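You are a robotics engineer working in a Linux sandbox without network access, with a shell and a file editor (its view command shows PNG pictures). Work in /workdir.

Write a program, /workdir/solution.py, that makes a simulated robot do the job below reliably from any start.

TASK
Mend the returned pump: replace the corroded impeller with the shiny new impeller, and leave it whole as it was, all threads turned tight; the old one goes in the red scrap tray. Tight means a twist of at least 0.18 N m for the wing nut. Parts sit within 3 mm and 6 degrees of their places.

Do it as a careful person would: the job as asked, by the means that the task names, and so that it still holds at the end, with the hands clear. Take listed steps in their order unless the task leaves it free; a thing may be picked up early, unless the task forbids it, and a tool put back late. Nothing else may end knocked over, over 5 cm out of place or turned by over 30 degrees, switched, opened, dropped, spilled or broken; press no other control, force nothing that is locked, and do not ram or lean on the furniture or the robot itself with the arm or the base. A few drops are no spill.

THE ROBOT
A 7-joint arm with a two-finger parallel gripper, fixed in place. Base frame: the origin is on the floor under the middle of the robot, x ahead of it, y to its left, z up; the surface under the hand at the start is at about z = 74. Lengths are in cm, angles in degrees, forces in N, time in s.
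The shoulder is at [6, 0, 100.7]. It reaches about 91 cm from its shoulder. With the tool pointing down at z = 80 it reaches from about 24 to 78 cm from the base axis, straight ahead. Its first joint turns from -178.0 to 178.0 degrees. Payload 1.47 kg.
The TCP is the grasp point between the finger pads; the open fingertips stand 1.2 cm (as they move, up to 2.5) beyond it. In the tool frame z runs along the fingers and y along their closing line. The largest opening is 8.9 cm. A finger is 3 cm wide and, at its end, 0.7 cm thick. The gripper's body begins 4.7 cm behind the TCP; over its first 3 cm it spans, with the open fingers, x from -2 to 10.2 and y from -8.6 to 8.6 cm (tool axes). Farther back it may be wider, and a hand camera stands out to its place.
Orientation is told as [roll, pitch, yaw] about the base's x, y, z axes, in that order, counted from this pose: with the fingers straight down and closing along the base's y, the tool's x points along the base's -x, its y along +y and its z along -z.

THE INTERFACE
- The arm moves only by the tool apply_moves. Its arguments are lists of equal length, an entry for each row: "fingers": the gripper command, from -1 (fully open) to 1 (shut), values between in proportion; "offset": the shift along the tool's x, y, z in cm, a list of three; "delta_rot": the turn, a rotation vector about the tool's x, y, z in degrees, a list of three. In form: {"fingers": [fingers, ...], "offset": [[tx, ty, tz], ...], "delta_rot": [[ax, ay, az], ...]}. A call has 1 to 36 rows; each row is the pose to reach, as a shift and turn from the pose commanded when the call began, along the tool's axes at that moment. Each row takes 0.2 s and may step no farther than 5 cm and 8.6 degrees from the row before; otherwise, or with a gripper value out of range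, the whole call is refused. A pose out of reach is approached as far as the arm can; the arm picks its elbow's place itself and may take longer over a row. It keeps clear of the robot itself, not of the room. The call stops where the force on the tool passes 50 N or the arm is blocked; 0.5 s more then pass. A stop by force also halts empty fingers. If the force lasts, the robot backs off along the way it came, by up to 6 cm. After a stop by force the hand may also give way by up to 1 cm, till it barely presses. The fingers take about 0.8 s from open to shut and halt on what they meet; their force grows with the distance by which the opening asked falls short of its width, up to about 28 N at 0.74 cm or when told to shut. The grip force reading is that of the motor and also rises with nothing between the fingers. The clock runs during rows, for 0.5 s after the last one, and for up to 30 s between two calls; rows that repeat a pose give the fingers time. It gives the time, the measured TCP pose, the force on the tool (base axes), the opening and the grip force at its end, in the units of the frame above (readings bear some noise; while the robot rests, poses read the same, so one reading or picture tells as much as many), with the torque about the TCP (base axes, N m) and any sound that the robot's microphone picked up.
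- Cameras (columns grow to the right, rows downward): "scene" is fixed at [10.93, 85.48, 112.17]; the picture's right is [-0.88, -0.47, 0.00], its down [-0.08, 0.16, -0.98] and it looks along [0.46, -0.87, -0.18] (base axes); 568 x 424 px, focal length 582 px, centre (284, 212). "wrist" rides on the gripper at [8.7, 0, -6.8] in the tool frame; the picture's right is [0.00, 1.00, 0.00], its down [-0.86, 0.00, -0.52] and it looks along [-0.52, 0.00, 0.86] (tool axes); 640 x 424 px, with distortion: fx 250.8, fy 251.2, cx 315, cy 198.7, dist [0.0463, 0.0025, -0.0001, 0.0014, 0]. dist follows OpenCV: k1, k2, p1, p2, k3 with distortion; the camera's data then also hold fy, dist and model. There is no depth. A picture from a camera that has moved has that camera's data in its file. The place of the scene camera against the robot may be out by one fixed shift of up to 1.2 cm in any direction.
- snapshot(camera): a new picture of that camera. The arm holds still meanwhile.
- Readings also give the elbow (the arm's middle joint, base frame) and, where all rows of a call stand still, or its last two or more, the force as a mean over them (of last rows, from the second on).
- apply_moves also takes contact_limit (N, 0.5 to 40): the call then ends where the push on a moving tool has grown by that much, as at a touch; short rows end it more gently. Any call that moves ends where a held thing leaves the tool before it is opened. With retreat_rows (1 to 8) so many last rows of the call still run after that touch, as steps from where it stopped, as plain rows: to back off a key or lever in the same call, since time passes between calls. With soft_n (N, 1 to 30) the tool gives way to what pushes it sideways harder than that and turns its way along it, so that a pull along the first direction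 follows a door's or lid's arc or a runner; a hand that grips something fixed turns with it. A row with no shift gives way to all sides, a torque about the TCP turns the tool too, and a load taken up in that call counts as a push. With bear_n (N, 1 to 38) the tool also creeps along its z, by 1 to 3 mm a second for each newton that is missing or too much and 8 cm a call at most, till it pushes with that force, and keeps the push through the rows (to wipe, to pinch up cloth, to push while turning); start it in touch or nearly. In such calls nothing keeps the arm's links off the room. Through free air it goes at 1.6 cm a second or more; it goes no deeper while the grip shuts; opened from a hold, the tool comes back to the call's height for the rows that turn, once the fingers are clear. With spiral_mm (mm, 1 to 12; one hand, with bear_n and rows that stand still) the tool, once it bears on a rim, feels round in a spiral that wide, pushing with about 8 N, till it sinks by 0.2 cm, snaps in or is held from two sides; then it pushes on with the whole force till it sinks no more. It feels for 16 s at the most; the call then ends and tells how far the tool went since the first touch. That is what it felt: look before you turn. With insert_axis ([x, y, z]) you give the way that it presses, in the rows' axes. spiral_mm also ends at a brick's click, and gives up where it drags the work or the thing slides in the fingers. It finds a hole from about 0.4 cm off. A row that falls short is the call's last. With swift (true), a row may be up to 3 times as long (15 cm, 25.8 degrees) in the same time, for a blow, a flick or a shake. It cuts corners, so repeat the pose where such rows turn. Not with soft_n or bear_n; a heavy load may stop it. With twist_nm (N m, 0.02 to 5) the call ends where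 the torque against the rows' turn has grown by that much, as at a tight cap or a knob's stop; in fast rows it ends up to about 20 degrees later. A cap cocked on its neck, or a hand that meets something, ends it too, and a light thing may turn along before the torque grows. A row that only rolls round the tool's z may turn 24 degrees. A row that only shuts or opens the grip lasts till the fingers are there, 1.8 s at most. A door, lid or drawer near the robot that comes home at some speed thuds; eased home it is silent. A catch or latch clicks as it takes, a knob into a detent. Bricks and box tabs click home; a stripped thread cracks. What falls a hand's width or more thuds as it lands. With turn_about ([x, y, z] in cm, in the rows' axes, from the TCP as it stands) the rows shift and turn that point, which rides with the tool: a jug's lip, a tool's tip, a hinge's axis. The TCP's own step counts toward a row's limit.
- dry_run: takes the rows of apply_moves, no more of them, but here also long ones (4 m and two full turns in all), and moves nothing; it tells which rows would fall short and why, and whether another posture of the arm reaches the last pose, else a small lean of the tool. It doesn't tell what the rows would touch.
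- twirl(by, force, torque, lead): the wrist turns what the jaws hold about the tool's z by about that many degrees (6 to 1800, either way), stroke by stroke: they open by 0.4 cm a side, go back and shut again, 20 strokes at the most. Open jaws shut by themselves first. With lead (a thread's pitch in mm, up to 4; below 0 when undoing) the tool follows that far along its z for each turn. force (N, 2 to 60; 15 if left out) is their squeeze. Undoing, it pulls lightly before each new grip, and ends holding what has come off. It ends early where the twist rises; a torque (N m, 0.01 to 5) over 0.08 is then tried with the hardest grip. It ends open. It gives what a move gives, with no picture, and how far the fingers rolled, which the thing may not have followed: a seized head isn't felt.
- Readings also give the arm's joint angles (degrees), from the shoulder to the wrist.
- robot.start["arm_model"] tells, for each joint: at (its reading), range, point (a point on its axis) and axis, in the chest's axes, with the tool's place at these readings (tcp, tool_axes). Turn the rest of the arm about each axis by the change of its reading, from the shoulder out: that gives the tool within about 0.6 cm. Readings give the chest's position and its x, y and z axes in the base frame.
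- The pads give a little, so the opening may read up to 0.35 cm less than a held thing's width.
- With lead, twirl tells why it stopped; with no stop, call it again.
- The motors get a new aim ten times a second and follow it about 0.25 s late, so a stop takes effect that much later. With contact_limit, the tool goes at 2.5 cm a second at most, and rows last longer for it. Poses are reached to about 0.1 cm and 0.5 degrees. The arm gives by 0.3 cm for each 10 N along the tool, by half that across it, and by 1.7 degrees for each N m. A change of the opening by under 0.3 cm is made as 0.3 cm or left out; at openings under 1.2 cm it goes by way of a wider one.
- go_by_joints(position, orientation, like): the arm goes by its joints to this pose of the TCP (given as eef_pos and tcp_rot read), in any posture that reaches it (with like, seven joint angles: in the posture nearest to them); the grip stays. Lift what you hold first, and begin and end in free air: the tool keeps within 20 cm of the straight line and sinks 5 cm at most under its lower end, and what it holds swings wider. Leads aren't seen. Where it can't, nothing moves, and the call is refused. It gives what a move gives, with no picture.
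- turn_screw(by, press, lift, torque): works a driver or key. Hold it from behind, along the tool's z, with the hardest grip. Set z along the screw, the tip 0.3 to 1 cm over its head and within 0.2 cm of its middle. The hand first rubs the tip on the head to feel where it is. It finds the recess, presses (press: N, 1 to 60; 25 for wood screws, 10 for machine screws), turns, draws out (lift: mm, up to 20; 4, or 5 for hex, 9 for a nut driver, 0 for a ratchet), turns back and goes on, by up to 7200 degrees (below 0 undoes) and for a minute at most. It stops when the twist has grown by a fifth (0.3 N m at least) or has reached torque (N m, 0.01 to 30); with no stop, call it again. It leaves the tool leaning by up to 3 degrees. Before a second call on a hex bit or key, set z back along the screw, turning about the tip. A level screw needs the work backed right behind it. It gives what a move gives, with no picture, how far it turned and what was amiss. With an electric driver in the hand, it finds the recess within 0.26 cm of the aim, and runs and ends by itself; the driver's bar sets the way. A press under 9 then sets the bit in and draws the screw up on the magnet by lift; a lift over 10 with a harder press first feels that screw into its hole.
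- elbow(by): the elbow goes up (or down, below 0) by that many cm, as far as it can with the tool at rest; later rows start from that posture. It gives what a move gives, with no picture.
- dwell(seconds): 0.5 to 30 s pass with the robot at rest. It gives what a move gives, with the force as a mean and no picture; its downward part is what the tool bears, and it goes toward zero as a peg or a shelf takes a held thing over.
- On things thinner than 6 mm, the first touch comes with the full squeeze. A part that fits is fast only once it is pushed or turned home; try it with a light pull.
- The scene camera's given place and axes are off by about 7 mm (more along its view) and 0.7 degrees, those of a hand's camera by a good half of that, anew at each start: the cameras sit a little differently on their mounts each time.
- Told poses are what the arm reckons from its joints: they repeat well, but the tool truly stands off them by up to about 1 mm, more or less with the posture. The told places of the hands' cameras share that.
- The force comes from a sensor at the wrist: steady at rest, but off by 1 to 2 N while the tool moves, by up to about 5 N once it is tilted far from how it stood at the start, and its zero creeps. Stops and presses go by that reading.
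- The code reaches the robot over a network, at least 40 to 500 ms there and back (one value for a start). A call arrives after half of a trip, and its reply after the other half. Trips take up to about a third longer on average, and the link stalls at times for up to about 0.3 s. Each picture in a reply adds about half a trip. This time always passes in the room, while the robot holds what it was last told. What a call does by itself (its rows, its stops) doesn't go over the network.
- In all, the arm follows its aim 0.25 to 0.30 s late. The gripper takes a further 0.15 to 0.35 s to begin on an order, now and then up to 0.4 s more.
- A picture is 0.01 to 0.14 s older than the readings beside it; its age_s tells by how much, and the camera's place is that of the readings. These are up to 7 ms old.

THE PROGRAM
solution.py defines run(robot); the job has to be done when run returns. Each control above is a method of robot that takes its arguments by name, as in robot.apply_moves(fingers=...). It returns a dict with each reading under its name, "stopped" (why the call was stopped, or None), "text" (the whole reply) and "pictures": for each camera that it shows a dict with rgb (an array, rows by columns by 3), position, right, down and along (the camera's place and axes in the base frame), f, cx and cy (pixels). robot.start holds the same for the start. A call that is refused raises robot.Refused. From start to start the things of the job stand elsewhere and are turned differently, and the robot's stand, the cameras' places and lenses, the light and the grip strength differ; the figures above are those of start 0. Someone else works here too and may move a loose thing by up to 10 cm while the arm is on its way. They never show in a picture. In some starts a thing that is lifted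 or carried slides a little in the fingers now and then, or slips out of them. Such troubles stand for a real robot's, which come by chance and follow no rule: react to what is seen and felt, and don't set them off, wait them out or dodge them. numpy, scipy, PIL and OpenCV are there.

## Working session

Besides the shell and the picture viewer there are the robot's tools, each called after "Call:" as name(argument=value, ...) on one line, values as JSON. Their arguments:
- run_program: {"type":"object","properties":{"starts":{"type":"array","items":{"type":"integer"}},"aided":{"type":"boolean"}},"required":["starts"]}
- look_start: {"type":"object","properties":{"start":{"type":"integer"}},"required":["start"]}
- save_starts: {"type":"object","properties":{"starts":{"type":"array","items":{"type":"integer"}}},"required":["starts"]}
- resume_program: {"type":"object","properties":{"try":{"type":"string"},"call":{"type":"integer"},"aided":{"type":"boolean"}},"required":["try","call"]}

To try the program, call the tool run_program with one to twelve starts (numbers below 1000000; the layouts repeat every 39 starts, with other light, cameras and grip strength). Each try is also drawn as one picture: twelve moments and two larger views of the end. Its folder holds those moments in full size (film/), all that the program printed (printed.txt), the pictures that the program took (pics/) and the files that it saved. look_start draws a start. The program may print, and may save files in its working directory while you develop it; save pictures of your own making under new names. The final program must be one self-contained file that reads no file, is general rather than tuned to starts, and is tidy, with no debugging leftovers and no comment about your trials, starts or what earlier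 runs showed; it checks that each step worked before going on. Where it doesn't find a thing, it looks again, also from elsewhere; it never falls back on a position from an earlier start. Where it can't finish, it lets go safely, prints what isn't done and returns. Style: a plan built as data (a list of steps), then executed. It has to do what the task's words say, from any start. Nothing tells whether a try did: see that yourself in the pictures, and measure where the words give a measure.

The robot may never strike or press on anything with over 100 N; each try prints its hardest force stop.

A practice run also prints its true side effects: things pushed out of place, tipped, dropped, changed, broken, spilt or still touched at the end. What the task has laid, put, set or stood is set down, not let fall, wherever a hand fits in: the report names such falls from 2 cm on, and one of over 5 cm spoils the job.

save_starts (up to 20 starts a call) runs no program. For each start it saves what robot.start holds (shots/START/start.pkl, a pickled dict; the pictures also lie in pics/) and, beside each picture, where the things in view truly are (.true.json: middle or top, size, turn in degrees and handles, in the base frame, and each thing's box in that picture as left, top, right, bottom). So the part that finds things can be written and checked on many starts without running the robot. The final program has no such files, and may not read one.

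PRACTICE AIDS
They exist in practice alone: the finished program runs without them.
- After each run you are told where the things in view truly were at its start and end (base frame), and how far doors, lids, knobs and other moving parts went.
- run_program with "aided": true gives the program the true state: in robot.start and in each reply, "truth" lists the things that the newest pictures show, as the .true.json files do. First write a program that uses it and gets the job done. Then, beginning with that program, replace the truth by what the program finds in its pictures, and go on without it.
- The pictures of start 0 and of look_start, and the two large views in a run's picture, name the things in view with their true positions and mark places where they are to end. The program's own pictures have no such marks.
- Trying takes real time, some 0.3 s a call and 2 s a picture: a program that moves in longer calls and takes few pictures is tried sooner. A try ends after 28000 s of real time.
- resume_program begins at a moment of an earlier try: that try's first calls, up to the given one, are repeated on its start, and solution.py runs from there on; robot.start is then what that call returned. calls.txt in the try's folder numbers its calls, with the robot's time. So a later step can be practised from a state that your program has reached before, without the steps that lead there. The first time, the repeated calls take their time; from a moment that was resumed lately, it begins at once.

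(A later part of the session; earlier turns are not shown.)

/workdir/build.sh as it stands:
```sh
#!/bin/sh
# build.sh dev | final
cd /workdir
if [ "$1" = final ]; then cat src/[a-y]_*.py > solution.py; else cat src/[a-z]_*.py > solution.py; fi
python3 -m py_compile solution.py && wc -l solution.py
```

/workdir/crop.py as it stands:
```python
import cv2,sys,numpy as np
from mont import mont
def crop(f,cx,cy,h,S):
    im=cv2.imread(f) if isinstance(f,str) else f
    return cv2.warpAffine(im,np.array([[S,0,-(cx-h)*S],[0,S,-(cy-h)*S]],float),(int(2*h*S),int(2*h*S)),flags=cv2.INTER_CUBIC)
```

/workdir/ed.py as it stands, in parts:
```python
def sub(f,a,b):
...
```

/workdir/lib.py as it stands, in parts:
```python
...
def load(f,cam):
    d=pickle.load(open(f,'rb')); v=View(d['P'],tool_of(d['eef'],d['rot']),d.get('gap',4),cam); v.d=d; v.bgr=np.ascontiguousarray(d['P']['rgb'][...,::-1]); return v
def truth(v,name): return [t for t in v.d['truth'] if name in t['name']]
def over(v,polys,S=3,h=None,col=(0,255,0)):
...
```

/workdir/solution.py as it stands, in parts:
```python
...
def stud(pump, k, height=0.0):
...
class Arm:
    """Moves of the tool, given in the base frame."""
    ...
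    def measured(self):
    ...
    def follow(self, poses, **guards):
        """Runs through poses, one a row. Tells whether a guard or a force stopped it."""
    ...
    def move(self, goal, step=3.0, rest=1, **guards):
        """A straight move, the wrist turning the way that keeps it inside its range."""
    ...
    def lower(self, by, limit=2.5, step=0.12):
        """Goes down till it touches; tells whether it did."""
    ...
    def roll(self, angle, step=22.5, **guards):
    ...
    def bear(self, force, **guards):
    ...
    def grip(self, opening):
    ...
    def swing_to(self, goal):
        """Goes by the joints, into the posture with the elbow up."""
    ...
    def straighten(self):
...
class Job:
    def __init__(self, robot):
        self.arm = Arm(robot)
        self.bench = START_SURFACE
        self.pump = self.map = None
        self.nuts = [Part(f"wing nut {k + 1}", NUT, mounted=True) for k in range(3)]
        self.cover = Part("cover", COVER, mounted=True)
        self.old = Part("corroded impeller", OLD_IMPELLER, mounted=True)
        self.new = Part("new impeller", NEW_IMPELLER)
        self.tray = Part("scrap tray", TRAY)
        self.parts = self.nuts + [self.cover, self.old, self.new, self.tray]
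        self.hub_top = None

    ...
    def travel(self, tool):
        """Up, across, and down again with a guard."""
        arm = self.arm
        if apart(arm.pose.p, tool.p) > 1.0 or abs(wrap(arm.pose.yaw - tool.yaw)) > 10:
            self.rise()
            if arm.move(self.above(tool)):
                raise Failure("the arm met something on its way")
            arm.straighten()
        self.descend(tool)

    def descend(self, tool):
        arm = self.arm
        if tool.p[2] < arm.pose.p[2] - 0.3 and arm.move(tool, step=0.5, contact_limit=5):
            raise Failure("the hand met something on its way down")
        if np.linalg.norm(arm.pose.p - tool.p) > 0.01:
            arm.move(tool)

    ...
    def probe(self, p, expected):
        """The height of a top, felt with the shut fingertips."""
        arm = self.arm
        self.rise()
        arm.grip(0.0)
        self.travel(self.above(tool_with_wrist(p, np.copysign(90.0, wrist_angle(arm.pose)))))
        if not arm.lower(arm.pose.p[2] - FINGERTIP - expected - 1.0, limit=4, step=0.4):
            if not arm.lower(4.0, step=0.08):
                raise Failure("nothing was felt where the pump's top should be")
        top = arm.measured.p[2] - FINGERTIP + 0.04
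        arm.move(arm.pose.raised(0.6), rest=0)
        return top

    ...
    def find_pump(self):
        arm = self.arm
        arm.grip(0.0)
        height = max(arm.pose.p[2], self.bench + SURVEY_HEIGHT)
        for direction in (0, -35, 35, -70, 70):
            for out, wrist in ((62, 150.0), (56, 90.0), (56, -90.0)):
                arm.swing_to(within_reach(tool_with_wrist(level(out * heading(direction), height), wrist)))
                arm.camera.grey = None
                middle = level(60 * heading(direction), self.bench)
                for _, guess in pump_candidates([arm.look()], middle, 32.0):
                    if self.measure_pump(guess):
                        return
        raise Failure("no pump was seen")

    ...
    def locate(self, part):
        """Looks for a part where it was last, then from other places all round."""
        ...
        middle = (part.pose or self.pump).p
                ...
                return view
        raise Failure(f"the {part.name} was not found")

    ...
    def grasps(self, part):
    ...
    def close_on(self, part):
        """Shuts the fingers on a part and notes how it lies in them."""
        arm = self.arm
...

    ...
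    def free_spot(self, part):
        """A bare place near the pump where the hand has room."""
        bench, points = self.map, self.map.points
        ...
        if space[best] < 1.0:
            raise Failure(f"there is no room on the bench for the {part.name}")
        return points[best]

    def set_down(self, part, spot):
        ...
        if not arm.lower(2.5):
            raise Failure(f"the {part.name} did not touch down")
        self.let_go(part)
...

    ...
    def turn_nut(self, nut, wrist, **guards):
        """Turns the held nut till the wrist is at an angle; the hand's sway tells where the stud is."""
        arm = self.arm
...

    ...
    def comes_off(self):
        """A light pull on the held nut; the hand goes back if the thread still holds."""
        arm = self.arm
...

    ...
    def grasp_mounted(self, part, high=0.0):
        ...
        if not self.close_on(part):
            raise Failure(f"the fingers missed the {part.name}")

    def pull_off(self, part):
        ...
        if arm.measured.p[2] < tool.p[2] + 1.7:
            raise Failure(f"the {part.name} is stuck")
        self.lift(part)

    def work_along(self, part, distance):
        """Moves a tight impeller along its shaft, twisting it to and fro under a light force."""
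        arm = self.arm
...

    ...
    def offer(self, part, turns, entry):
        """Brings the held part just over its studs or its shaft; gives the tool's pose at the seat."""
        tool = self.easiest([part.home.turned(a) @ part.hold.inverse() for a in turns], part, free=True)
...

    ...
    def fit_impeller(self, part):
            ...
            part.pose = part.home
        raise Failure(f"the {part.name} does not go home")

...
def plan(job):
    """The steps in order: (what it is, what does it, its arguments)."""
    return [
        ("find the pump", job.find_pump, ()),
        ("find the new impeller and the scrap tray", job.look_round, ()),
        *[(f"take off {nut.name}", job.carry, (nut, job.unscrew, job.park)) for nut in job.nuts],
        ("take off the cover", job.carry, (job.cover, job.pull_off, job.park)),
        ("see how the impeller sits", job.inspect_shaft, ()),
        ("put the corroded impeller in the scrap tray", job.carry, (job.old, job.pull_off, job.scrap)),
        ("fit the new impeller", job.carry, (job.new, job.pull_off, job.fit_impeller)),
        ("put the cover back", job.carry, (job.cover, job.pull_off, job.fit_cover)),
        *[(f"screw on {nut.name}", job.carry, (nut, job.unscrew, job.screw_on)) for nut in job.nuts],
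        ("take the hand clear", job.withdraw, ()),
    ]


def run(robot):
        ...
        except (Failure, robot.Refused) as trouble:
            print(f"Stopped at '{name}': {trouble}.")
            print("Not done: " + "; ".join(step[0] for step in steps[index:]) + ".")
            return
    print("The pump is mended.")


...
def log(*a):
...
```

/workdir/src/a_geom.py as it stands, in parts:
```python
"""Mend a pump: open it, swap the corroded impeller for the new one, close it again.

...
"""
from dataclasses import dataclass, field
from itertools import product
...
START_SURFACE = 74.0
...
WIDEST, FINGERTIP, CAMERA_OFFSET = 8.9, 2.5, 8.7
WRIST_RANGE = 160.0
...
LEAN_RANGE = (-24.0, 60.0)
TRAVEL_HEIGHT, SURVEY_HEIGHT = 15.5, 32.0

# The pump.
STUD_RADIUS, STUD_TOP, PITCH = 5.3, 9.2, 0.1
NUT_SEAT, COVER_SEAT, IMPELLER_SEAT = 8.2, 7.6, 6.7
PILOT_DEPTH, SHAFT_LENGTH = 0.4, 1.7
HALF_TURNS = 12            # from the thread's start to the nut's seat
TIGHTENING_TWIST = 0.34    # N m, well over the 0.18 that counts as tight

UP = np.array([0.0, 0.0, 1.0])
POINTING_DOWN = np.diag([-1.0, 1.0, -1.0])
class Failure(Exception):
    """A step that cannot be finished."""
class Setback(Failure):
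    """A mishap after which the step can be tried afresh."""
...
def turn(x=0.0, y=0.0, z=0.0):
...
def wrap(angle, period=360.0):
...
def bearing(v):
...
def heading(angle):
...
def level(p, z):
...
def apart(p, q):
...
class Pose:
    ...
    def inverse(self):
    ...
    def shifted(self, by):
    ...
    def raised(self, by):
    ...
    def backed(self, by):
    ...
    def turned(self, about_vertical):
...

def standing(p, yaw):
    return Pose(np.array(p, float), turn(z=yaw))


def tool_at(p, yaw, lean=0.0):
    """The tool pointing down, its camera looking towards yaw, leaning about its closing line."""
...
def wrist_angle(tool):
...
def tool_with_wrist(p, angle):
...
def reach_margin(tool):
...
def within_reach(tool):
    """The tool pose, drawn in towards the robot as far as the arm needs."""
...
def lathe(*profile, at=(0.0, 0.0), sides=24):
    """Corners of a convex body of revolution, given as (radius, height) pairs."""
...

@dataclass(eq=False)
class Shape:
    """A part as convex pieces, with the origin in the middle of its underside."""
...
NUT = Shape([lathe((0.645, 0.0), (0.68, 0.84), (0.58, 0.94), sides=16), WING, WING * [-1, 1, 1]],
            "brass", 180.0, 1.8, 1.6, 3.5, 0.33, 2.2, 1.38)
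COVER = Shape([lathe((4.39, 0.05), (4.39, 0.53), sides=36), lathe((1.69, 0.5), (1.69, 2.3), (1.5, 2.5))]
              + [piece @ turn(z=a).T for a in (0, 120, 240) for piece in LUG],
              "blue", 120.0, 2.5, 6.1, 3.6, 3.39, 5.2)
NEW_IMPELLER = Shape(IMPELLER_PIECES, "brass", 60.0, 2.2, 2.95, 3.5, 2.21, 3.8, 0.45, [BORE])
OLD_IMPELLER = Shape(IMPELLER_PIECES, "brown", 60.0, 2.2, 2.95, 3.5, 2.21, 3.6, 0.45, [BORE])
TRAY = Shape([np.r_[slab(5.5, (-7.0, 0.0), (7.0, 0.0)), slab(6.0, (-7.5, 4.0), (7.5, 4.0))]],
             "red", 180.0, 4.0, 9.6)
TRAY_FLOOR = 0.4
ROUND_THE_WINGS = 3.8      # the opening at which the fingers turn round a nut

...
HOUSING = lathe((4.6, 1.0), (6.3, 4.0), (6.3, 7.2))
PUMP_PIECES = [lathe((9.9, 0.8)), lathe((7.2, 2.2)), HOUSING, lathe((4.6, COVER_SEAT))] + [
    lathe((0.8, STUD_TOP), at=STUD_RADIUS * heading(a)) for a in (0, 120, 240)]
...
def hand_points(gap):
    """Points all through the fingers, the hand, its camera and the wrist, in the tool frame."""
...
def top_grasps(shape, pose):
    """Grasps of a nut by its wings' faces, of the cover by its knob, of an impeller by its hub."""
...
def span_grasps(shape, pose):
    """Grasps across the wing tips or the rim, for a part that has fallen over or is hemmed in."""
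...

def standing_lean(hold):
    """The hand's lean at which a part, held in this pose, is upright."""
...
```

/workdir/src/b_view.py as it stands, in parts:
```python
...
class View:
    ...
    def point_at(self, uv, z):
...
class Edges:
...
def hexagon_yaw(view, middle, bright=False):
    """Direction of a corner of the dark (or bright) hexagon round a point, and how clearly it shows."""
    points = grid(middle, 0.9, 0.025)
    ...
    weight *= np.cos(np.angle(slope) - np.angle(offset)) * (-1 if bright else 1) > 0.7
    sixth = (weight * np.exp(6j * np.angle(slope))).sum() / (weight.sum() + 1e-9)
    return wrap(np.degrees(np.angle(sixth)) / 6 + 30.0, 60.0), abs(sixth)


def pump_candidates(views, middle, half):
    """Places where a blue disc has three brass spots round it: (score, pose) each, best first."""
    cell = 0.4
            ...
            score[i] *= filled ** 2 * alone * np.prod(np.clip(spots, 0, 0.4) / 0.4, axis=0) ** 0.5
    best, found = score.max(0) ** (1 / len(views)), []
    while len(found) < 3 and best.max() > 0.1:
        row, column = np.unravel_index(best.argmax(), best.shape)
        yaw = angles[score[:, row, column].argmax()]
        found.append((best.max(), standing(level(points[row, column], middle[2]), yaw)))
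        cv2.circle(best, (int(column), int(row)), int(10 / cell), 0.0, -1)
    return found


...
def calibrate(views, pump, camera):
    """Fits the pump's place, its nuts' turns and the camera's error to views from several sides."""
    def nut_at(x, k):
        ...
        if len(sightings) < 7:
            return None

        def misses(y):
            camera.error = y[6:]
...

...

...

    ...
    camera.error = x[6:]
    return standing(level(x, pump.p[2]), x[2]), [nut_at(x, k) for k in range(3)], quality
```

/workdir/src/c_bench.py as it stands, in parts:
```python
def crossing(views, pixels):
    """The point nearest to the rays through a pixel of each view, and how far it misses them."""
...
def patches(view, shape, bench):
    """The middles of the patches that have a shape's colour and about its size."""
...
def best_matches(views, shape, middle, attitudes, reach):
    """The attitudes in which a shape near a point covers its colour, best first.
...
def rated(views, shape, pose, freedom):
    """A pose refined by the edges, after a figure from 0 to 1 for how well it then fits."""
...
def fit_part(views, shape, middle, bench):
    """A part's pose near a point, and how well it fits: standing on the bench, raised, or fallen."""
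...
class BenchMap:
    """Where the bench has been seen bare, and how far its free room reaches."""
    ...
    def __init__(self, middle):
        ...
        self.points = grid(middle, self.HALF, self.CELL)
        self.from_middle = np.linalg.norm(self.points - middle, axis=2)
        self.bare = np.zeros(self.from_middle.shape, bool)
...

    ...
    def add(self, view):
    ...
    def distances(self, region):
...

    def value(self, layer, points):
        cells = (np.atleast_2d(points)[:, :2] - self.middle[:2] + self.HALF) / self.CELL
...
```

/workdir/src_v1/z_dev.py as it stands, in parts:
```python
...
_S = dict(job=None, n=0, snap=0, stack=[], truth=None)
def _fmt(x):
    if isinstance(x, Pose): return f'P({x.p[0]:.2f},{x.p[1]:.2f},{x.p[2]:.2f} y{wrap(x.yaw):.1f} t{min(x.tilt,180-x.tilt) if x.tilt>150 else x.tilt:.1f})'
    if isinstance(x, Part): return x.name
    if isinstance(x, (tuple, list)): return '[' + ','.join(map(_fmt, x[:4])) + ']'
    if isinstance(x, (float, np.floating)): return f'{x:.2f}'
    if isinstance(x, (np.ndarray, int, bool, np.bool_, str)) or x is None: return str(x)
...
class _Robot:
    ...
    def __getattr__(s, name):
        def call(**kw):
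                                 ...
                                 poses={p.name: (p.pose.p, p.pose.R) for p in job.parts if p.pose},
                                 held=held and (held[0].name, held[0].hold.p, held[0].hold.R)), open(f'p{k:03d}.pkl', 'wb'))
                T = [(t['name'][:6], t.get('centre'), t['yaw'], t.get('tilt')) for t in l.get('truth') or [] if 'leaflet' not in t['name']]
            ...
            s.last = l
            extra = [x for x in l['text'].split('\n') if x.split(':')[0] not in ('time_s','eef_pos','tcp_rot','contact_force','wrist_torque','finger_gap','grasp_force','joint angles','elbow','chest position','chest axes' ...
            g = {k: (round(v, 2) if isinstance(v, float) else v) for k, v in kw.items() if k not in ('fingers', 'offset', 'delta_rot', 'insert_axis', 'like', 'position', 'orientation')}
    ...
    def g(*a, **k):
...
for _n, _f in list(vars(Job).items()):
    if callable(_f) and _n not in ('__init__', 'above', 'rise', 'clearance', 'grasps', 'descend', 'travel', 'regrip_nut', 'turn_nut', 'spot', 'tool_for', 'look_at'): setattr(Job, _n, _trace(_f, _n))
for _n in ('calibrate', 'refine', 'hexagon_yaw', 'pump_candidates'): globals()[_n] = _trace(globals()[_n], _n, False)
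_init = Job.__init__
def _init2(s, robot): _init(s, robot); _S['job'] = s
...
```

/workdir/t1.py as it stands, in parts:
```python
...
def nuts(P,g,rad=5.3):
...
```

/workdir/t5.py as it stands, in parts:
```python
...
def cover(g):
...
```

```bash
cd /workdir; cat > src/e_job.py <<'E'


# ---------------------------------------------------------------- the job

@dataclass(eq=False)
class Part:
    name: str
    shape: Shape
    mounted: bool = False
    pose: Pose = None          # where it was last seen or left
    home: Pose = None          # its place on the pump
    hold: Pose = None          # its pose in the tool frame, while it is held
    makeshift: bool = False    # the hold is no good for fitting it
    failed_grasps: list = field(default_factory=list)


class Job:
    def __init__(self, robot):
        self.arm = Arm(robot)
        self.bench = START_SURFACE
        self.pump = self.map = self.hub_top = None
        self.nuts = [Part(f"wing nut {k + 1}", NUT, mounted=True) for k in range(3)]
        self.cover = Part("cover", COVER, mounted=True)
        self.old = Part("corroded impeller", OLD_IMPELLER, mounted=True)
        self.new = Part("new impeller", NEW_IMPELLER)
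        self.tray = Part("scrap tray", TRAY)
        self.parts = self.nuts + [self.cover, self.old, self.new, self.tray]

    # -- getting about

    def above(self, tool):
        return within_reach(Pose(level(tool.p, max(tool.p[2], self.bench + TRAVEL_HEIGHT)), tool.R))

    def square_over(self, p):
        """The tool at a point with its camera to the side, whichever side is nearer."""
        return tool_with_wrist(p, np.copysign(90.0, wrist_angle(self.arm.pose)))

    def rise(self):
        if self.arm.pose.p[2] < self.bench + TRAVEL_HEIGHT - 0.5:
            self.arm.move(self.above(self.arm.pose), rest=0)

    def travel(self, tool):
        """Up, across, and down again with a guard."""
        arm = self.arm
        if apart(arm.pose.p, tool.p) > 1.0 or angle_between(arm.pose, tool) > 10:
            self.rise()
            if arm.move(self.above(tool)):
                raise Setback("the arm met something on its way")
            arm.straighten()
        self.descend(tool)

    def descend(self, tool):
        arm = self.arm
        if tool.p[2] < arm.pose.p[2] - 0.3 and arm.move(tool, step=0.5, contact_limit=5):
            raise Setback("the hand met something on its way down")
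        if np.linalg.norm(arm.pose.p - tool.p) > 0.01:
            arm.move(tool)

    def obstacles(self, part, floor):
        """Upright cylinders round all else that stands over a level: x, y, radius, top."""
        pieces = [self.pump(piece) for piece in PUMP_PIECES]
        for other in self.parts:
            if other is not part and other.pose:
                pieces += map(other.pose, TRAY_RIM if other is self.tray else other.shape.pieces)
        cylinders = np.array([cylinder_round(piece) for piece in pieces])
        return cylinders[cylinders[:, 3] > floor + 0.3]

    def crowding(self, tool, opening, obstacles):
        """A cost for how near the open hand comes to obstacles and to room that was not seen free."""
        points = tool(hand_points(opening))
        beside = np.linalg.norm(points[:, None, :2] - obstacles[:, :2], axis=2) - obstacles[:, 2]
        gap = np.maximum(beside, points[:, 2:] - obstacles[:, 3]).min(initial=np.inf)
        return 8 * max(0, 1.2 - gap) ** 2 + max(0, 3 - self.map.room_at(points))

    def strain(self, tool):
        """A cost for how awkward a pose is for the arm."""
        wrist, tilt = wrist_angle(tool), 180 - tool.tilt
        if abs(wrist) > WRIST_RANGE or reach_margin(tool.raised(2.0)) < 0:
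            return np.inf
        return (0.1 * tilt + 0.01 * max(0, abs(wrist) - 100) + 0.002 * abs(wrist - wrist_angle(self.arm.pose))
                + 0.002 * max(0, tilt - 30) * abs(abs(wrist) - 90))

    def probe(self, p, expected):
        """The height of a top, felt with the shut fingertips."""
        arm = self.arm
        self.rise()
        arm.grip(0.0)
        self.travel(self.above(self.square_over(p)))
        if not arm.lower(arm.pose.p[2] - FINGERTIP - expected - 1.0, limit=4, step=0.4):
            if not arm.lower(4.0, step=0.08):
                raise Setback("nothing was felt where the pump's top should be")
        top = arm.measured.p[2] - FINGERTIP + 0.04
        arm.move(arm.pose.raised(0.6), rest=0)
        return top

    # -- finding things

    def look(self, sought=None):
        """A picture, without the held part and whatever could be taken for the sought one."""
        hidden = []
        for part in self.parts:
            if part.hold:
                hidden += map(self.arm.measured @ part.hold, part.shape.pieces)
            elif sought not in (None, part) and part.pose and part.shape.colour in ("brass", "brown"):
                hidden += map(part.pose, part.shape.pieces)
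        if sought is self.cover and apart(sought.pose.p, self.pump.p) > 1.0:
            hidden.append(self.pump(HOUSING))
        return self.arm.look(hidden)

    def hover(self, spot, height, wrist):
        """Goes to where the camera has a spot a little ahead of it."""
        tool = tool_with_wrist(level(spot, self.bench + height), wrist)
        self.travel(within_reach(tool.shifted((CAMERA_OFFSET - 0.4 * height) * heading(tool.yaw))))

    def find_pump(self):
        arm = self.arm
        arm.grip(0.0)
        height = max(arm.pose.p[2], self.bench + SURVEY_HEIGHT)
        for direction, (out, wrist) in product((0, -35, 35, -70, 70), ((62, 150.0), (56, 90.0), (56, -90.0))):
            arm.swing_to(within_reach(tool_with_wrist(level(out * heading(direction), height), wrist)))
            arm.camera.grey = None
            for guess in pump_candidates([arm.look()], level(60 * heading(direction), self.bench), 32.0):
                if self.measure_pump(guess):
                    return
        raise Failure("no pump was seen")

    def measure_pump(self, guess):
        """Looks at a likely pump from all sides and feels its height; tells whether it is one."""
        arm = self.arm

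        def view_from(back, ahead, height, wrist):
            tool = tool_with_wrist(guess.p - back * heading(bearing(guess.p)) + height * UP, wrist)
            self.travel(within_reach(tool.shifted(ahead * heading(tool.yaw))))
            return arm.look()

        arm.camera.grey = None
        views = [view_from(6, 2, SURVEY_HEIGHT, wrist) for wrist in (90, -90)]
        guess = next(pump_candidates(views, guess.p, 6.0), None)
        if not guess:
            return False
        views += [view_from(back, 4, TRAVEL_HEIGHT + 0.5, wrist)
                  for back, wrist in ((9, -90), (0, -90), (0, 0), (0, 90), (9, 90))]
        knob = COVER_SEAT + COVER.height
        for felt in (False, True):
            if felt:
                self.bench = self.probe(guess.p, self.bench + knob) - knob
            guess, nut_poses = calibrate(views, standing(level(guess.p, self.bench), guess.yaw), arm.camera)
            if not guess:
                arm.camera.error = np.zeros(6)
                self.rise()
                return False
        self.pump = guess
        for nut, pose in zip(self.nuts, nut_poses):
            nut.pose = nut.home = pose
        self.cover.pose = self.cover.home = self.pump.raised(COVER_SEAT)
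        self.map = BenchMap(self.pump.p)
        for view in views:
            self.map.add(view)
        return True

    def places_to_look(self, part):
        """Where a part was last, then the patches of its colour that show from high up all round."""
        middle = (part.pose or self.pump).p
        if part.pose:
            yield middle
        for direction, distance in ((0, 0), (90, 20), (-90, 20), (180, 18), (135, 30), (-135, 30)):
            spot = middle + distance * heading(bearing(middle) + direction)
            for wrist in sorted((90, -90), key=lambda angle: abs(angle - wrist_angle(self.arm.pose))):
                self.hover(spot, SURVEY_HEIGHT, wrist)
                view = self.look(part)
                self.map.add(view)
                spots = [view.point_at(uv, self.bench + 1.0) for uv in patches(view, part.shape, self.bench)]
                yield from sorted((p for p in spots if self.map.room_at(p) > 0), key=lambda p: apart(p, middle))[:2]
        if part is self.cover:
            part.pose = part.home
            yield part.home.p

    def examine(self, part, spot):
        """Looks at a spot from two sides; notes the part's pose and tells whether it is near there."""
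        shape, wrists = part.shape, (-90.0, 90.0)
        if 4.0 < apart(spot, self.pump.p) < 12.5:
            facing_pump = wrist_angle(tool_at(spot, bearing(self.pump.p - spot)))
            wrists = [np.clip(wrap(facing_pump + side), -150, 150) for side in (-45, 45)]
        views = []
        for wrist in sorted(wrists, key=lambda angle: abs(angle - wrist_angle(self.arm.pose))):
            self.hover(spot, TRAVEL_HEIGHT + max(0, 1.4 * shape.radius - 4), wrist)
            views.append(self.look(part))
        crossings = [crossing(views, pair) for pair in product(*(patches(view, shape, self.bench) for view in views))]
        middles = [p for p, miss in crossings if miss < 0.3 * shape.radius
                   and -shape.radius < p[2] - self.bench < TRAVEL_HEIGHT and self.map.room_at(p) > 0]
        for middle in sorted(middles, key=lambda p: apart(p, spot))[:2]:
            fit, pose = fit_part(views, shape, middle, self.bench)
            if fit > 0.55:
                turns = [pose @ standing(np.zeros(3), a) for a in np.arange(0, 360, shape.period)]
                part.pose = min(turns, key=lambda turned: angle_between(turned, part.pose or pose))
                return True
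        return False

    def locate(self, part):
        """Finds a part, and notes whether it sits on its stud, studs or shaft."""
        for spot in self.places_to_look(part):
            if self.examine(part, spot) and (apart(part.pose.p, spot) < 4.0 or self.examine(part, part.pose.p)):
                pose, home = part.pose, part.home
                part.mounted = bool(home and apart(pose.p, home.p) < 0.4 and pose.p[2] < home.p[2] + 1.2)
                return
        raise Failure(f"the {part.name} was not found")

    def measure(self, part):
        """Brings a part's pose up to date from where the hand is; tells whether it is there."""
        shape, view = part.shape, self.look(part)
        middle = part.pose(shape.middle)
        attitudes = [turn(z=a) @ part.pose.R for a in ([0] if shape.marks else range(-16, 17, 8))]
        _, R, (uv,) = best_matches([view], shape, middle, attitudes, 1.0)[0]
        pose = Pose(view.point_at(uv, middle[2]) - R @ shape.middle, R)
        if shape.marks and pose.tilt < 1:
            pose = standing(pose.p, hexagon_yaw(view, pose(shape.height * UP)))
        fit, pose = rated([view], shape, pose, (0, 1) if shape.marks else (0, 1, 5))
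        if fit < (0.7 if shape is TRAY else 0.5):
            return False
        part.pose = pose
        return True

    # -- handling

    def best_grasp(self, part):
        obstacles = self.obstacles(part, part.shape.lowest(part.pose))

        def cost(grasp):
            tool = grasp.tool
            if tool.tilt < 145 or np.isinf(self.strain(tool)):
                return np.inf
            lean = standing_lean(tool.inverse() @ part.pose)
            total = self.strain(tool) + self.crowding(tool, grasp.opening, obstacles) + 3 * grasp.makeshift
            total += 0.2 * abs(lean - np.clip(lean, *LEAN_RANGE)) + 1.5 * (grasp.width > part.shape.grip_width)
            total += sum(12 * np.exp(-angle_between(tool, failed) / 25)
                         for failed in part.failed_grasps if apart(tool.p, failed.p) < 2.5)
            if part is self.cover:
                total += 0.05 * abs(abs(wrist_angle(part.home @ part.pose.inverse() @ tool)) - 90)
            return total

        return cheapest(grasps(part.shape, part.pose), cost, f"the {part.name} cannot be reached")

    def close_on(self, part, width):
        """Shuts the fingers on a part and notes how it lies in them."""
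        arm = self.arm
        before = arm.measured
        arm.grip(0.0)
        if abs(arm.gap - width) > 0.15 + 0.08 * width:
            raise Setback(f"the fingers missed the {part.name}")
        hold = before.inverse() @ part.pose
        part.hold, part.makeshift = Pose(hold.p * [1, 0, 1], hold.R), False

    def pick_up(self, part):
        arm = self.arm
        chosen = self.best_grasp(part)
        part.failed_grasps.append(chosen.tool)
        arm.grip(chosen.opening)
        self.travel(within_reach(chosen.tool.raised(4.0)))
        if not self.measure(part):
            raise Setback(f"the {part.name} is not where it was seen")
        grasp = min(grasps(part.shape, part.pose), key=lambda g: (
            angle_between(g.tool, chosen.tool) + 5 * np.linalg.norm(g.tool.p - chosen.tool.p)
            + 100 * abs(g.width - chosen.width)))
        self.descend(grasp.tool.backed(2.3))
        self.descend(grasp.tool)
        self.close_on(part, grasp.width)
        part.makeshift = grasp.makeshift
        part.failed_grasps.pop()
        self.lift(part)

    def still_held(self, part):
        return bool(part.hold) and self.arm.gap > 0.6 * part.shape.grip_width

    def lift(self, part):
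        part.mounted = False
        self.arm.move(self.arm.pose.backed(1.5), step=0.5)
        if not self.still_held(part):
            raise Setback(f"the {part.name} slipped out of the fingers")

    def let_go(self, part):
        arm = self.arm
        if part.hold:
            part.pose, part.hold = arm.measured @ part.hold, None
        arm.grip(max(arm.gap + 1.4, part.shape.opening))
        arm.move(within_reach(arm.pose.backed(4.0)))

    def free_spot(self, part):
        """A bare place near the pump where the hand has room."""
        bench, points = self.map, self.map.points
        radius = part.shape.radius
        space = np.minimum(bench.distances(bench.bare) - radius, bench.from_middle - 13.0 - radius / 2)
        for other in self.parts:
            if other is not part and other.pose and not other.mounted:
                space = np.minimum(space, bench.distances_from(other.pose.p) - other.shape.radius - radius - 1.0)
        out = np.hypot(points[..., 0], points[..., 1])
        cost = ((bench.from_middle + bench.distances_from(self.arm.pose.p)) / 2 + 10 * np.maximum(0, 3.5 - space)
                + 2 * np.maximum(0, 14 - bench.room) + np.maximum(0, 52 - out) + 3 * np.maximum(0, out - 70))
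        best = np.unravel_index(cost.argmin(), cost.shape)
        if space[best] < 1.0:
            raise Failure(f"there is no room on the bench for the {part.name}")
        return points[best]

    def resting_tool(self, part, spot, lean):
        """The tool's pose, at a lean, when the held part or a fingertip touches down at a spot."""
        tools, obstacles, opening = [], self.obstacles(part, spot[2]), self.arm.gap + 1.6
        for yaw in range(0, 360, 15):
            tool = tool_at(np.zeros(3), yaw, lean)
            pose = tool @ part.hold
            lowest = min(part.shape.lowest(pose), tool(hand_points(opening))[:, 2].min())
            tools.append(tool.shifted(spot - level(pose(part.shape.middle), lowest)))
        return cheapest(tools, lambda tool: self.strain(tool) + self.crowding(tool, opening, obstacles),
                        f"the place for the {part.name} cannot be reached")

    def set_down(self, part, spot, lean):
        self.travel(self.resting_tool(part, spot, lean).raised(1.5))
        if not (self.still_held(part) and self.arm.lower(2.8)):
            raise Setback(f"the {part.name} did not touch down")
        self.let_go(part)
        if part.pose.tilt < 60:
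            part.pose = standing(level(part.pose.p, spot[2]), part.pose.yaw)

    def park(self, part):
        """Stands the held part on the bench, righting it if it had fallen over."""
        spot = self.free_spot(part)
        try:
            self.set_down(part, spot, np.clip(standing_lean(part.hold), *LEAN_RANGE))
        except Setback:
            self.map.bare &= self.map.distances_from(spot) > 1.0
            raise
        if not self.measure(part):
            self.locate(part)

    def scrap(self, part):
        lean = standing_lean(part.hold)
        lean = lean if abs(lean) < 25 else 0.0
        self.travel(self.above(self.resting_tool(part, self.tray.pose(TRAY_FLOOR * UP), lean)))
        if not self.measure(self.tray):
            self.locate(self.tray)
        self.set_down(part, self.tray.pose(TRAY_FLOOR * UP), lean)
        self.locate(self.tray)
        self.locate(part)
        x, y, z = self.tray.pose.inverse()(part.pose(part.shape.middle))
        if abs(x) > 5.5 or abs(y) > 4.0 or z > TRAY.height:
            raise Setback(f"the {part.name} is not in the tray")

    def recover(self, part):
        """Gets the hand clear after a mishap. A part that is still held is to be taken anew."""
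        if self.still_held(part) and not part.mounted:
            part.makeshift = True
            self.arm.move(within_reach(self.arm.pose.raised(2.5)), step=0.3)
        else:
            self.let_go(part)
        self.rise()

    def carry(self, part, take_off, put):
        """Takes a part from the pump or the bench and puts it somewhere, afresh after any mishap."""
        mishap = None
        for _ in range(ATTEMPTS):
            try:
                if mishap:
                    self.recover(part)
                if not part.hold:
                    if mishap or not part.mounted:
                        self.locate(part)
                    (take_off if part.mounted else self.pick_up)(part)
                if put in (self.park, self.scrap) or not part.makeshift:
                    return put(part)
                self.park(part)
                mishap = None
            except Setback as setback:
                mishap = setback
        raise Failure(str(mishap or f"the {part.name} could not be stood upright"))

    # -- the nuts

    def turn_nut(self, nut, wrist, **guards):
        """Turns the held nut till the wrist is at an angle; the hand's sway tells where the stud is."""
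        arm = self.arm
        before, angle = arm.measured.p, wrist - wrist_angle(arm.pose)
        stopped = arm.roll(angle, **guards)
        if not stopped and abs(angle) > 150:
            nut.home = nut.home.shifted(level(0.4 * ((before + arm.measured.p) / 2 - nut.home.p), 0.0))
        return stopped

    def regrip_nut(self, nut, back, z):
        """Opens the fingers, turns the wrist back by half a turn, and shuts them on the wings."""
        arm = self.arm
        arm.grip(ROUND_THE_WINGS)
        arm.roll(back)
        arm.move(Pose(level(nut.home.p, z), arm.pose.R), rest=0)
        arm.grip(0.0)
        if abs(arm.gap - NUT.grip_width) > 0.2:
            raise Setback(f"the fingers missed the {nut.name}")

    def comes_off(self):
        """A light pull on the held nut; the hand goes back if the thread still holds."""
        arm = self.arm
        start = arm.pose
        arm.move(start.raised(0.45), step=0.15, rest=2)
        if arm.reading["contact_force"][2] > -2.5:
            return True
        arm.move(start, rest=0)
        return False

    def unscrew(self, nut):
        arm = self.arm
        self.rise()
        arm.grip(ROUND_THE_WINGS)
        tool = tool_at(nut.pose.p + NUT.grip_height * UP, nut.pose.yaw)
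        self.travel(tool_with_wrist(tool.p, wrap(wrist_angle(tool) - 60.0, 180.0) + 60.0))
        self.close_on(nut, NUT.grip_width)
        threads_end = self.bench + STUD_TOP - PILOT_DEPTH + NUT.grip_height
        for _ in range(2 * HALF_TURNS):
            self.turn_nut(nut, -90.0)
            if arm.pose.p[2] > threads_end - 1.2 * PITCH and self.comes_off():
                nut.hold = Pose(np.array([0, 0, NUT.grip_height]), POINTING_DOWN)
                return self.lift(nut)
            self.regrip_nut(nut, 180.0, min(arm.pose.p[2] + PITCH / 2, threads_end))
        raise Failure(f"the {nut.name} does not come off")

    def screw_on(self, nut):
        arm = self.arm
        start = level(nut.home.p, self.bench + STUD_TOP - PILOT_DEPTH)
        tools = [standing(start, nut.home.yaw + a) @ nut.hold.inverse() for a in (33, 213)]
        tool = min(tools, key=lambda tool: abs(wrist_angle(tool) + 70.0))
        self.travel(tool.raised(1.2))
        arm.lower(1.6, limit=2, step=0.06)
        if arm.measured.p[2] > tool.p[2] + 0.2:
            arm.bear(5, spiral_mm=3)
        if abs(arm.measured.p[2] - tool.p[2]) > 0.2 or not self.still_held(nut):
            raise Setback(f"the {nut.name} did not go onto its stud")
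        arm.move(Pose(level(arm.pose.p, tool.p[2] - 0.08), tool.R))
        self.turn_nut(nut, 90.0)
        self.regrip_nut(nut, -180.0, arm.pose.p[2] - PITCH / 2)
        self.turn_nut(nut, 90.0)
        if self.comes_off():
            raise Setback(f"the thread of the {nut.name} did not take")
        nut.mounted = True
        self.tighten(nut, 270.0 - wrist_angle(tool))

    def resists(self, twist):
        """Turns the held nut on by small steps; tells whether it came to resist with a twist."""
        arm = self.arm
        while arm.twist < twist:
            if wrist_angle(arm.pose) > 150.0:
                return False
            arm.roll(np.clip((twist - arm.twist) / 0.02, 2.0, 10.0))
        return True

    def tighten(self, nut, turned):
        """Screws a started nut down and tight; it must take about as many turns as its thread has."""
        arm = self.arm
        seat = self.bench + NUT_SEAT + NUT.grip_height
        while turned < 180.0 * (HALF_TURNS + 4):
            self.regrip_nut(nut, -180.0, max(arm.pose.p[2] - PITCH / 2, seat - 0.05))
            begin = wrist_angle(arm.pose)
            stopped = self.turn_nut(nut, 90.0, twist_nm=0.12)
            if turned + wrist_angle(arm.pose) - begin < 180.0 * (HALF_TURNS - 2.5):
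                if stopped and self.resists(0.15):
                    raise Setback(f"the {nut.name} binds before it is down")
            elif stopped and self.resists(TIGHTENING_TWIST):
                self.let_go(nut)
                nut.pose = standing(nut.home.p, nut.pose.yaw)
                return
            turned += wrist_angle(arm.pose) - begin
        raise Setback(f"the {nut.name} does not get tight")

    # -- the cover and the impellers

    def grasp_mounted(self, part):
        self.rise()
        self.arm.grip(part.shape.opening)
        part.pose = part.home.raised(max(0.0, part.pose.p[2] - part.home.p[2]))
        self.travel(self.square_over(part.pose(part.shape.grip_height * UP)))
        self.close_on(part, part.shape.grip_width)

    def pull_off(self, part):
        arm = self.arm
        self.grasp_mounted(part)
        clear = arm.pose.p[2] + part.home.p[2] - part.pose.p[2] + 2.1
        if part is self.cover:
            arm.move(Pose(level(arm.pose.p, clear), arm.pose.R), step=0.15)
        else:
            self.work_along(part, clear)
        if arm.measured.p[2] < clear - 0.4:
            raise Setback(f"the {part.name} is stuck")
        self.lift(part)

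    def work_along(self, part, goal):
        """Moves a tight impeller along its shaft, twisting it to and fro under a light force."""
        arm = self.arm
        way, idle = np.sign(goal - arm.pose.p[2]), 0
        for _ in range(24):
            resistance = -way * arm.reading["contact_force"][2]
            left = goal - arm.pose.p[2]
            if idle > 2 or (abs(left) < 0.01 and resistance < 4):
                return
            advance = np.clip(left, -0.3, 0.3) if resistance < 7 else 0.0
            held, grasp, before = arm.pose @ part.hold, part.hold.inverse(), arm.measured.p[2]
            arm.follow([held.raised(advance * min(1, (i + 1) / 12)).turned(twist) @ grasp
                        for i, twist in enumerate([6, 0, -6, 0] * 4 + [0])])
            idle = idle + 1 if abs(arm.measured.p[2] - before) < 0.04 else 0

    def look_into_pump(self):
        tool = self.square_over(level(self.pump.p, self.bench + 13.4))
        self.travel(tool.shifted(7.5 * heading(tool.yaw)))
        return self.look()

    def inspect_shaft(self):
        """Notes how high the old impeller sits and how the shaft's hexagon is turned."""
        hub = self.pump.p + (IMPELLER_SEAT + OLD_IMPELLER.height) * UP
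        self.hub_top = self.probe(hub, hub[2])
        yaw = hexagon_yaw(self.look_into_pump(), hub - 0.5 * UP, bright=True)
        self.old.pose = self.old.home = self.new.home = standing(self.pump.p + IMPELLER_SEAT * UP, yaw)

    def offer(self, part, entry):
        """Brings the held part just over its studs or its shaft; gives the tool's pose at the seat."""
        def tool_for(angle):
            return part.home.turned(angle) @ part.hold.inverse()

        tool = tool_for(cheapest(np.arange(0, 360, part.shape.period),
                                 lambda angle: self.strain(tool_for(angle)) + (part is self.cover) * angle,
                                 f"the place of the {part.name} cannot be reached"))
        self.travel(tool.raised(entry + 0.8))
        return tool

    def fit_impeller(self, part):
        arm = self.arm
        seat = self.offer(part, SHAFT_LENGTH).p[2]
        arm.lower(SHAFT_LENGTH + 1.2, limit=4, step=0.1)
        self.work_along(part, seat - 0.4)
        if arm.measured.p[2] > seat + SHAFT_LENGTH - 0.5:
            arm.bear(8, spiral_mm=4)
            self.work_along(part, seat - 0.4)
        if arm.measured.p[2] > seat + SHAFT_LENGTH - 0.5:
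            raise Setback(f"the {part.name} did not go onto its shaft")
        part.mounted = True
        for _ in range(4):
            self.let_go(part)
            high = self.probe(part.home.p, self.hub_top) - self.hub_top
            part.pose = part.home.raised(high)
            yaw = hexagon_yaw(self.look_into_pump(), part.pose(part.shape.height * UP))
            askew = wrap(yaw - part.home.yaw, part.shape.period)
            if abs(high) < 0.15 and abs(askew) < 3.5:
                part.pose = None
                return
            self.grasp_mounted(part)
            arm.move(arm.pose.turned(-askew))
            self.work_along(part, arm.pose.p[2] - high - 0.5)
        raise Setback(f"the {part.name} does not go home")

    def fit_cover(self, part):
        arm = self.arm
        entry = STUD_TOP - COVER_SEAT
        seat = self.offer(part, entry).p[2]
        arm.lower(entry + 1.4, limit=5, step=0.1)
        if arm.measured.p[2] > seat + 0.3:
            arm.bear(8, spiral_mm=4)
        if arm.measured.p[2] > seat + entry - 0.7:
            raise Setback("the cover did not go onto its studs")
        self.let_go(part)
        part.pose, part.mounted = part.home, True
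        top = part.home.p[2] + COVER.height
        for push in (0, 10, 25):
            if push:
                arm.lower(1.0)
                arm.bear(push)
            if abs(self.probe(part.home.p, top) - top) < 0.15:
                return
        raise Setback("the cover does not go down")

    # -- the end

    def withdraw(self):
        self.hover(self.pump.p - 10 * heading(bearing(self.pump.p)), SURVEY_HEIGHT, 90.0)

    def give_up(self):
        """Puts down what is held and takes the hand clear, as far as each of these still goes."""
        held = [part for part in self.parts if part.hold]
        steps = [(self.recover, part) for part in held] + [(self.unload, part) for part in held]
        for action, *arguments in steps + [(self.rise,)]:
            with suppress(Failure, self.arm.robot.Refused):
                action(*arguments)

    def unload(self, part):
        if part.hold:
            self.set_down(part, self.free_spot(part), 0.0)


def cheapest(choices, cost, otherwise):
    least, choice = min(((cost(choice), choice) for choice in choices), key=lambda pair: pair[0])
    if np.isinf(least):
        raise Failure(otherwise)
    return choice


def plan(job):
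    """The steps in order: (what it is, what does it, its arguments)."""
    return [
        ("find the pump", job.find_pump, ()),
        ("find the scrap tray", job.locate, (job.tray,)),
        ("find the new impeller", job.locate, (job.new,)),
        *[(f"take off {nut.name}", job.carry, (nut, job.unscrew, job.park)) for nut in job.nuts],
        ("take off the cover", job.carry, (job.cover, job.pull_off, job.park)),
        ("see how the impeller sits", job.inspect_shaft, ()),
        ("put the corroded impeller in the scrap tray", job.carry, (job.old, job.pull_off, job.scrap)),
        ("fit the new impeller", job.carry, (job.new, job.pull_off, job.fit_impeller)),
        ("put the cover back", job.carry, (job.cover, job.pull_off, job.fit_cover)),
        *[(f"screw on {nut.name}", job.carry, (nut, job.unscrew, job.screw_on)) for nut in job.nuts],
        ("take the hand clear", job.withdraw, ()),
    ]


def run(robot):
    job = Job(robot)
    steps = plan(job)
    for index, (name, action, arguments) in enumerate(steps):
        try:
            action(*arguments)
        except (Failure, robot.Refused) as trouble:
            job.give_up()
            print(f"Stopped at '{name}': {trouble}.")
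            print("Not done: " + "; ".join(step[0] for step in steps[index:]) + ".")
            return
    print("The pump is mended.")
E
python3 - <<'E'
from ed import sub
sub('a_geom.py','from dataclasses import','from contextlib import suppress\nfrom dataclasses import')
sub('a_geom.py','TIGHTENING_TWIST = 0.34 ','TIGHTENING_TWIST = 0.35 ')
sub('a_geom.py','TRAVEL_HEIGHT, SURVEY_HEIGHT = 15.5, 32.0\n','TRAVEL_HEIGHT, SURVEY_HEIGHT = 15.5, 32.0\nATTEMPTS = 14\n')
sub('a_geom.py','def standing(p, yaw):','''def angle_between(a, b):
    return np.degrees(np.arccos(np.clip((np.sum(a.R * b.R) - 1) / 2, -1, 1)))


def standing(p, yaw):''')
sub('a_geom.py','''@dataclass(eq=False)
class Shape''','''def cylinder_round(corners):
    """The upright cylinder round a piece: x, y, radius, top."""
    middle = (corners.min(0) + corners.max(0))[:2] / 2
    return [*middle, np.linalg.norm(corners[:, :2] - middle, axis=1).max(), corners[:, 2].max()]


@dataclass(eq=False)
class Shape''')
sub('a_geom.py','TRAY_FLOOR = 0.4\n','''TRAY_RIM = [lathe((0.5, TRAY.height), at=at, sides=4) for t in np.linspace(-1, 1, 13) for side in (-1, 1)
            for at in ((7.2 * t, 5.7 * side), (7.2 * side, 5.7 * t))]
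TRAY_FLOOR = 0.4
''')
sub('a_geom.py','def standing_lean(','''def grasps(shape, pose):
    return [*top_grasps(shape, pose), *span_grasps(shape, pose)]


def standing_lean(''')
sub('b_view.py','''round a point, and how clearly it shows."""''','''round a point."""''')
sub('b_view.py','''    sixth = (weight * np.exp(6j * np.angle(slope))).sum() / (weight.sum() + 1e-9)
    return wrap(np.degrees(np.angle(sixth)) / 6 + 30.0, 60.0), abs(sixth)
''','''    sixfold = (weight * np.exp(6j * np.angle(slope))).sum()
    return wrap(np.degrees(np.angle(sixfold)) / 6 + 30.0, 60.0)
''')
sub('b_view.py','three brass spots round it: (score, pose) each, best first.','three brass spots round it, best first.')
sub('b_view.py','''    best, found = score.max(0) ** (1 / len(views)), []
    while len(found) < 3 and best.max() > 0.1:
        row, column = np.unravel_index(best.argmax(), best.shape)
        yaw = angles[score[:, row, column].argmax()]
        found.append((best.max(), standing(level(points[row, column], middle[2]), yaw)))
        cv2.circle(best, (int(column), int(row)), int(10 / cell), 0.0, -1)
    return found
''','''    best = score.max(0) ** (1 / len(views))
    for _ in range(3):
        row, column = np.unravel_index(best.argmax(), best.shape)
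        if best[row, column] > 0.1:
            yield standing(level(points[row, column], middle[2]), angles[score[:, row, column].argmax()])
        cv2.circle(best, (int(column), int(row)), int(10 / cell), 0.0, -1)
''')
sub('b_view.py','''            return None

        def misses''','''            return None, None

        def misses''')
sub('b_view.py','''    return standing(level(x, pump.p[2]), x[2]), [nut_at(x, k) for k in range(3)], quality
''','''    if quality < 0.5:
        return None, None
    return standing(level(x, pump.p[2]), x[2]), [nut_at(x, k) for k in range(3)]
''')
sub('c_bench.py','self.from_middle = np.linalg.norm(self.points - middle, axis=2)','self.from_middle = self.distances_from(middle)')
s=open('src/c_bench.py').read()
s=s[:s.index('    def value(')]+'''    def distances_from(self, p):
        return np.linalg.norm(self.points[..., :2] - p[:2], axis=2)

    def room_at(self, points):
        """How far inside the free room the worst of some points lies."""
        cells = (np.atleast_2d(points)[:, :2] - self.middle[:2] + self.HALF) / self.CELL
        column, row = np.clip(np.round(cells).astype(int), 0, len(self.room) - 1).T
        return self.room[row, column].min()
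'''
open('src/c_bench.py','w').write(s)
sub('z_dev.py',"('__init__', 'above', 'rise', 'clearance', 'grasps', 'descend', 'travel', 'regrip_nut', 'turn_nut', 'spot', 'tool_for', 'look_at')","('__init__', 'above', 'rise', 'crowding', 'strain', 'obstacles', 'descend', 'travel', 'regrip_nut', 'turn_nut', 'hover', 'look', 'square_over', 'places_to_look', 'still_held')")
sub('z_dev.py',"('calibrate', 'refine', 'hexagon_yaw', 'pump_candidates')","('calibrate', 'rated', 'fit_part', 'hexagon_yaw')")
sub('z_dev.py',"    if isinstance(x, Part): return x.name\n","    if isinstance(x, Part): return x.name\n    if isinstance(x, Grasp): return f'G({_fmt(x.tool)} w{x.width:.1f} m{int(x.makeshift)} lean{standing_lean(x.tool.inverse()):.0f})'\n")
sub('z_dev.py',"held=held and","hidden=_S.get('hidden'), sought=_S.get('sought'), held=held and")
sub('z_dev.py',"_init = Job.__init__","""_look = Arm.look
def _look2(s, hidden=()): _S['hidden'] = list(hidden); return _look(s, hidden)
Arm.look = _look2
_jlook = Job.look
def _jlook2(s, sought=None): _S['sought'] = sought and sought.name; return _jlook(s, sought)
Job.look = _jlook2
_init = Job.__init__""")
s=open('lib.py').read()
s=s.replace("d.get('gap',4),cam)","d.get('gap',4),cam,d.get('hidden') or ())")
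open('lib.py','w').write(s)
E
./build.sh dev; python3 -m pyflakes solution.py 2>&1 | head
```

```text
1474 solution.py
python3.13: No module named pyflakes
```

```bash
cd /workdir; python3 - <<'E'
s=open('src/e_job.py').read()
a=s.index('    def give_up(self):'); b=s.index('def cheapest')
s=s[:a]+'''    def give_up(self):
        """Puts down what is held and takes the hand clear, as far as each of these still goes."""
        arm = self.arm
        for part in self.parts:
            with suppress(Failure, arm.robot.Refused):
                if part.hold:
                    self.recover(part)
                if part.hold:
                    self.set_down(part, self.free_spot(part), 0.0)
        with suppress(Failure, arm.robot.Refused):
            if any(map(self.still_held, self.parts)):
                arm.lower(arm.pose.p[2] - self.bench, limit=4, step=0.4)
            arm.grip(arm.gap + 1.4)
            self.rise()


'''+s[b:]
open('src/e_job.py','w').write(s)
E
cat > drop_test.py <<'E'

# ---- drop test
def plan(job):
    arm = job.arm
    rng = np.random.default_rng(int(abs(sum(arm.robot.start['eef_pos']) + sum(arm.robot.start['joint angles'])) * 100) + SEED)
    def drop(part, lo, hi):
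        if not part.hold: job.carry(part, take(part), lambda p: None)
        a = bearing(job.pump.p) + 180 + rng.uniform(-110, 110); r = rng.uniform(lo, hi)
        job.travel(tool_with_wrist(level(job.pump.p + r * heading(a), job.bench + TRAVEL_HEIGHT), rng.uniform(-110, 110)))
        part.pose, part.hold = arm.measured @ part.hold, None
        arm.grip(arm.gap + 1.5); arm.robot.dwell(seconds=1.5)
        log('DROP', part.name, f'r={r:.1f}')
        job.carry(part, take(part), lambda p: None)
        log('RECOVERED', part.name)
    def take(part): return job.unscrew if part.shape is NUT else job.pull_off
    return [("find the pump", job.find_pump, ()), ("tray", job.locate, (job.tray,)), ("new", job.locate, (job.new,))] + STEPS(job, drop)
E
mk(){ ./build.sh dev; cat drop_test.py >> solution.py; echo "$1" >> solution.py; }
mk 'SEED=0
def STEPS(job, drop):
    nut=min(job.nuts,key=lambda n:0)
    return [(f"drop {i}", drop, (nut,)+r) for i,r in enumerate([(6,10),(1,6),(6,10),(3,7),(6,10),(1,6)])]+[("park",job.carry,(nut,job.unscrew,job.park))]'
python3 - <<'E'
from lib import *
# coverage of grasps for a nut near the pump
class R: start=dict(eef_pos=[60,0,90],tcp_rot=[0,0,90],finger_gap=0)
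job=Job(R); job.pump=standing([67,0,74],60); job.map=BenchMap(job.pump.p); job.map.room[:]=20
job.cover.pose=job.cover.home=job.pump.raised(COVER_SEAT)
for k in (1,2): job.nuts[k].pose=standing(stud(job.pump,k,NUT_SEAT),90)
n=job.nuts[0]; t=time.time()
for r in (6.5,7.5,9,11):
  for a in (120,180):
    o=[]
    for y in (0,45,90):
        n.pose=standing(job.pump.p+r*heading(a)+0.8*UP*(r<10),a+y); g=job.best_grasp(n)
        o.append(f'w{g.width:.1f} tilt{180-g.tool.tilt:3.0f} crowd{job.crowding(g.tool,g.opening,job.obstacles(n,n.pose.p[2])):5.1f}')
    print(r,a,*o,sep=' | ')
print((time.time()-t)/24)
E
```

```text
1477 solution.py
6.5 | 120 | w0.3 tilt  0 crowd 20.5 | w0.3 tilt 15 crowd 52.6 | w3.2 tilt  8 crowd 39.5
6.5 | 180 | w0.3 tilt  8 crowd 22.1 | w0.3 tilt 15 crowd 52.6 | w3.2 tilt  0 crowd 59.5
7.5 | 120 | w0.3 tilt 16 crowd  7.3 | w0.3 tilt 15 crowd 21.8 | w3.2 tilt  8 crowd 21.6
7.5 | 180 | w0.3 tilt 16 crowd  7.3 | w0.3 tilt 15 crowd 21.8 | w0.3 tilt 28 crowd 27.2
9 | 120 | w0.3 tilt  0 crowd  0.0 | w0.3 tilt 28 crowd  1.4 | w3.2 tilt  8 crowd  0.7
9 | 180 | w0.3 tilt 16 crowd  1.0 | w0.3 tilt 28 crowd  1.4 | w3.2 tilt 24 crowd  6.8
11 | 120 | w0.3 tilt  8 crowd  0.1 | w0.3 tilt 22 crowd  0.7 | w0.3 tilt 17 crowd  3.9
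11 | 180 | w0.3 tilt 24 crowd  0.1 | w0.3 tilt 22 crowd  0.7 | w0.3 tilt 17 crowd  3.9
0.06018096208572388
```

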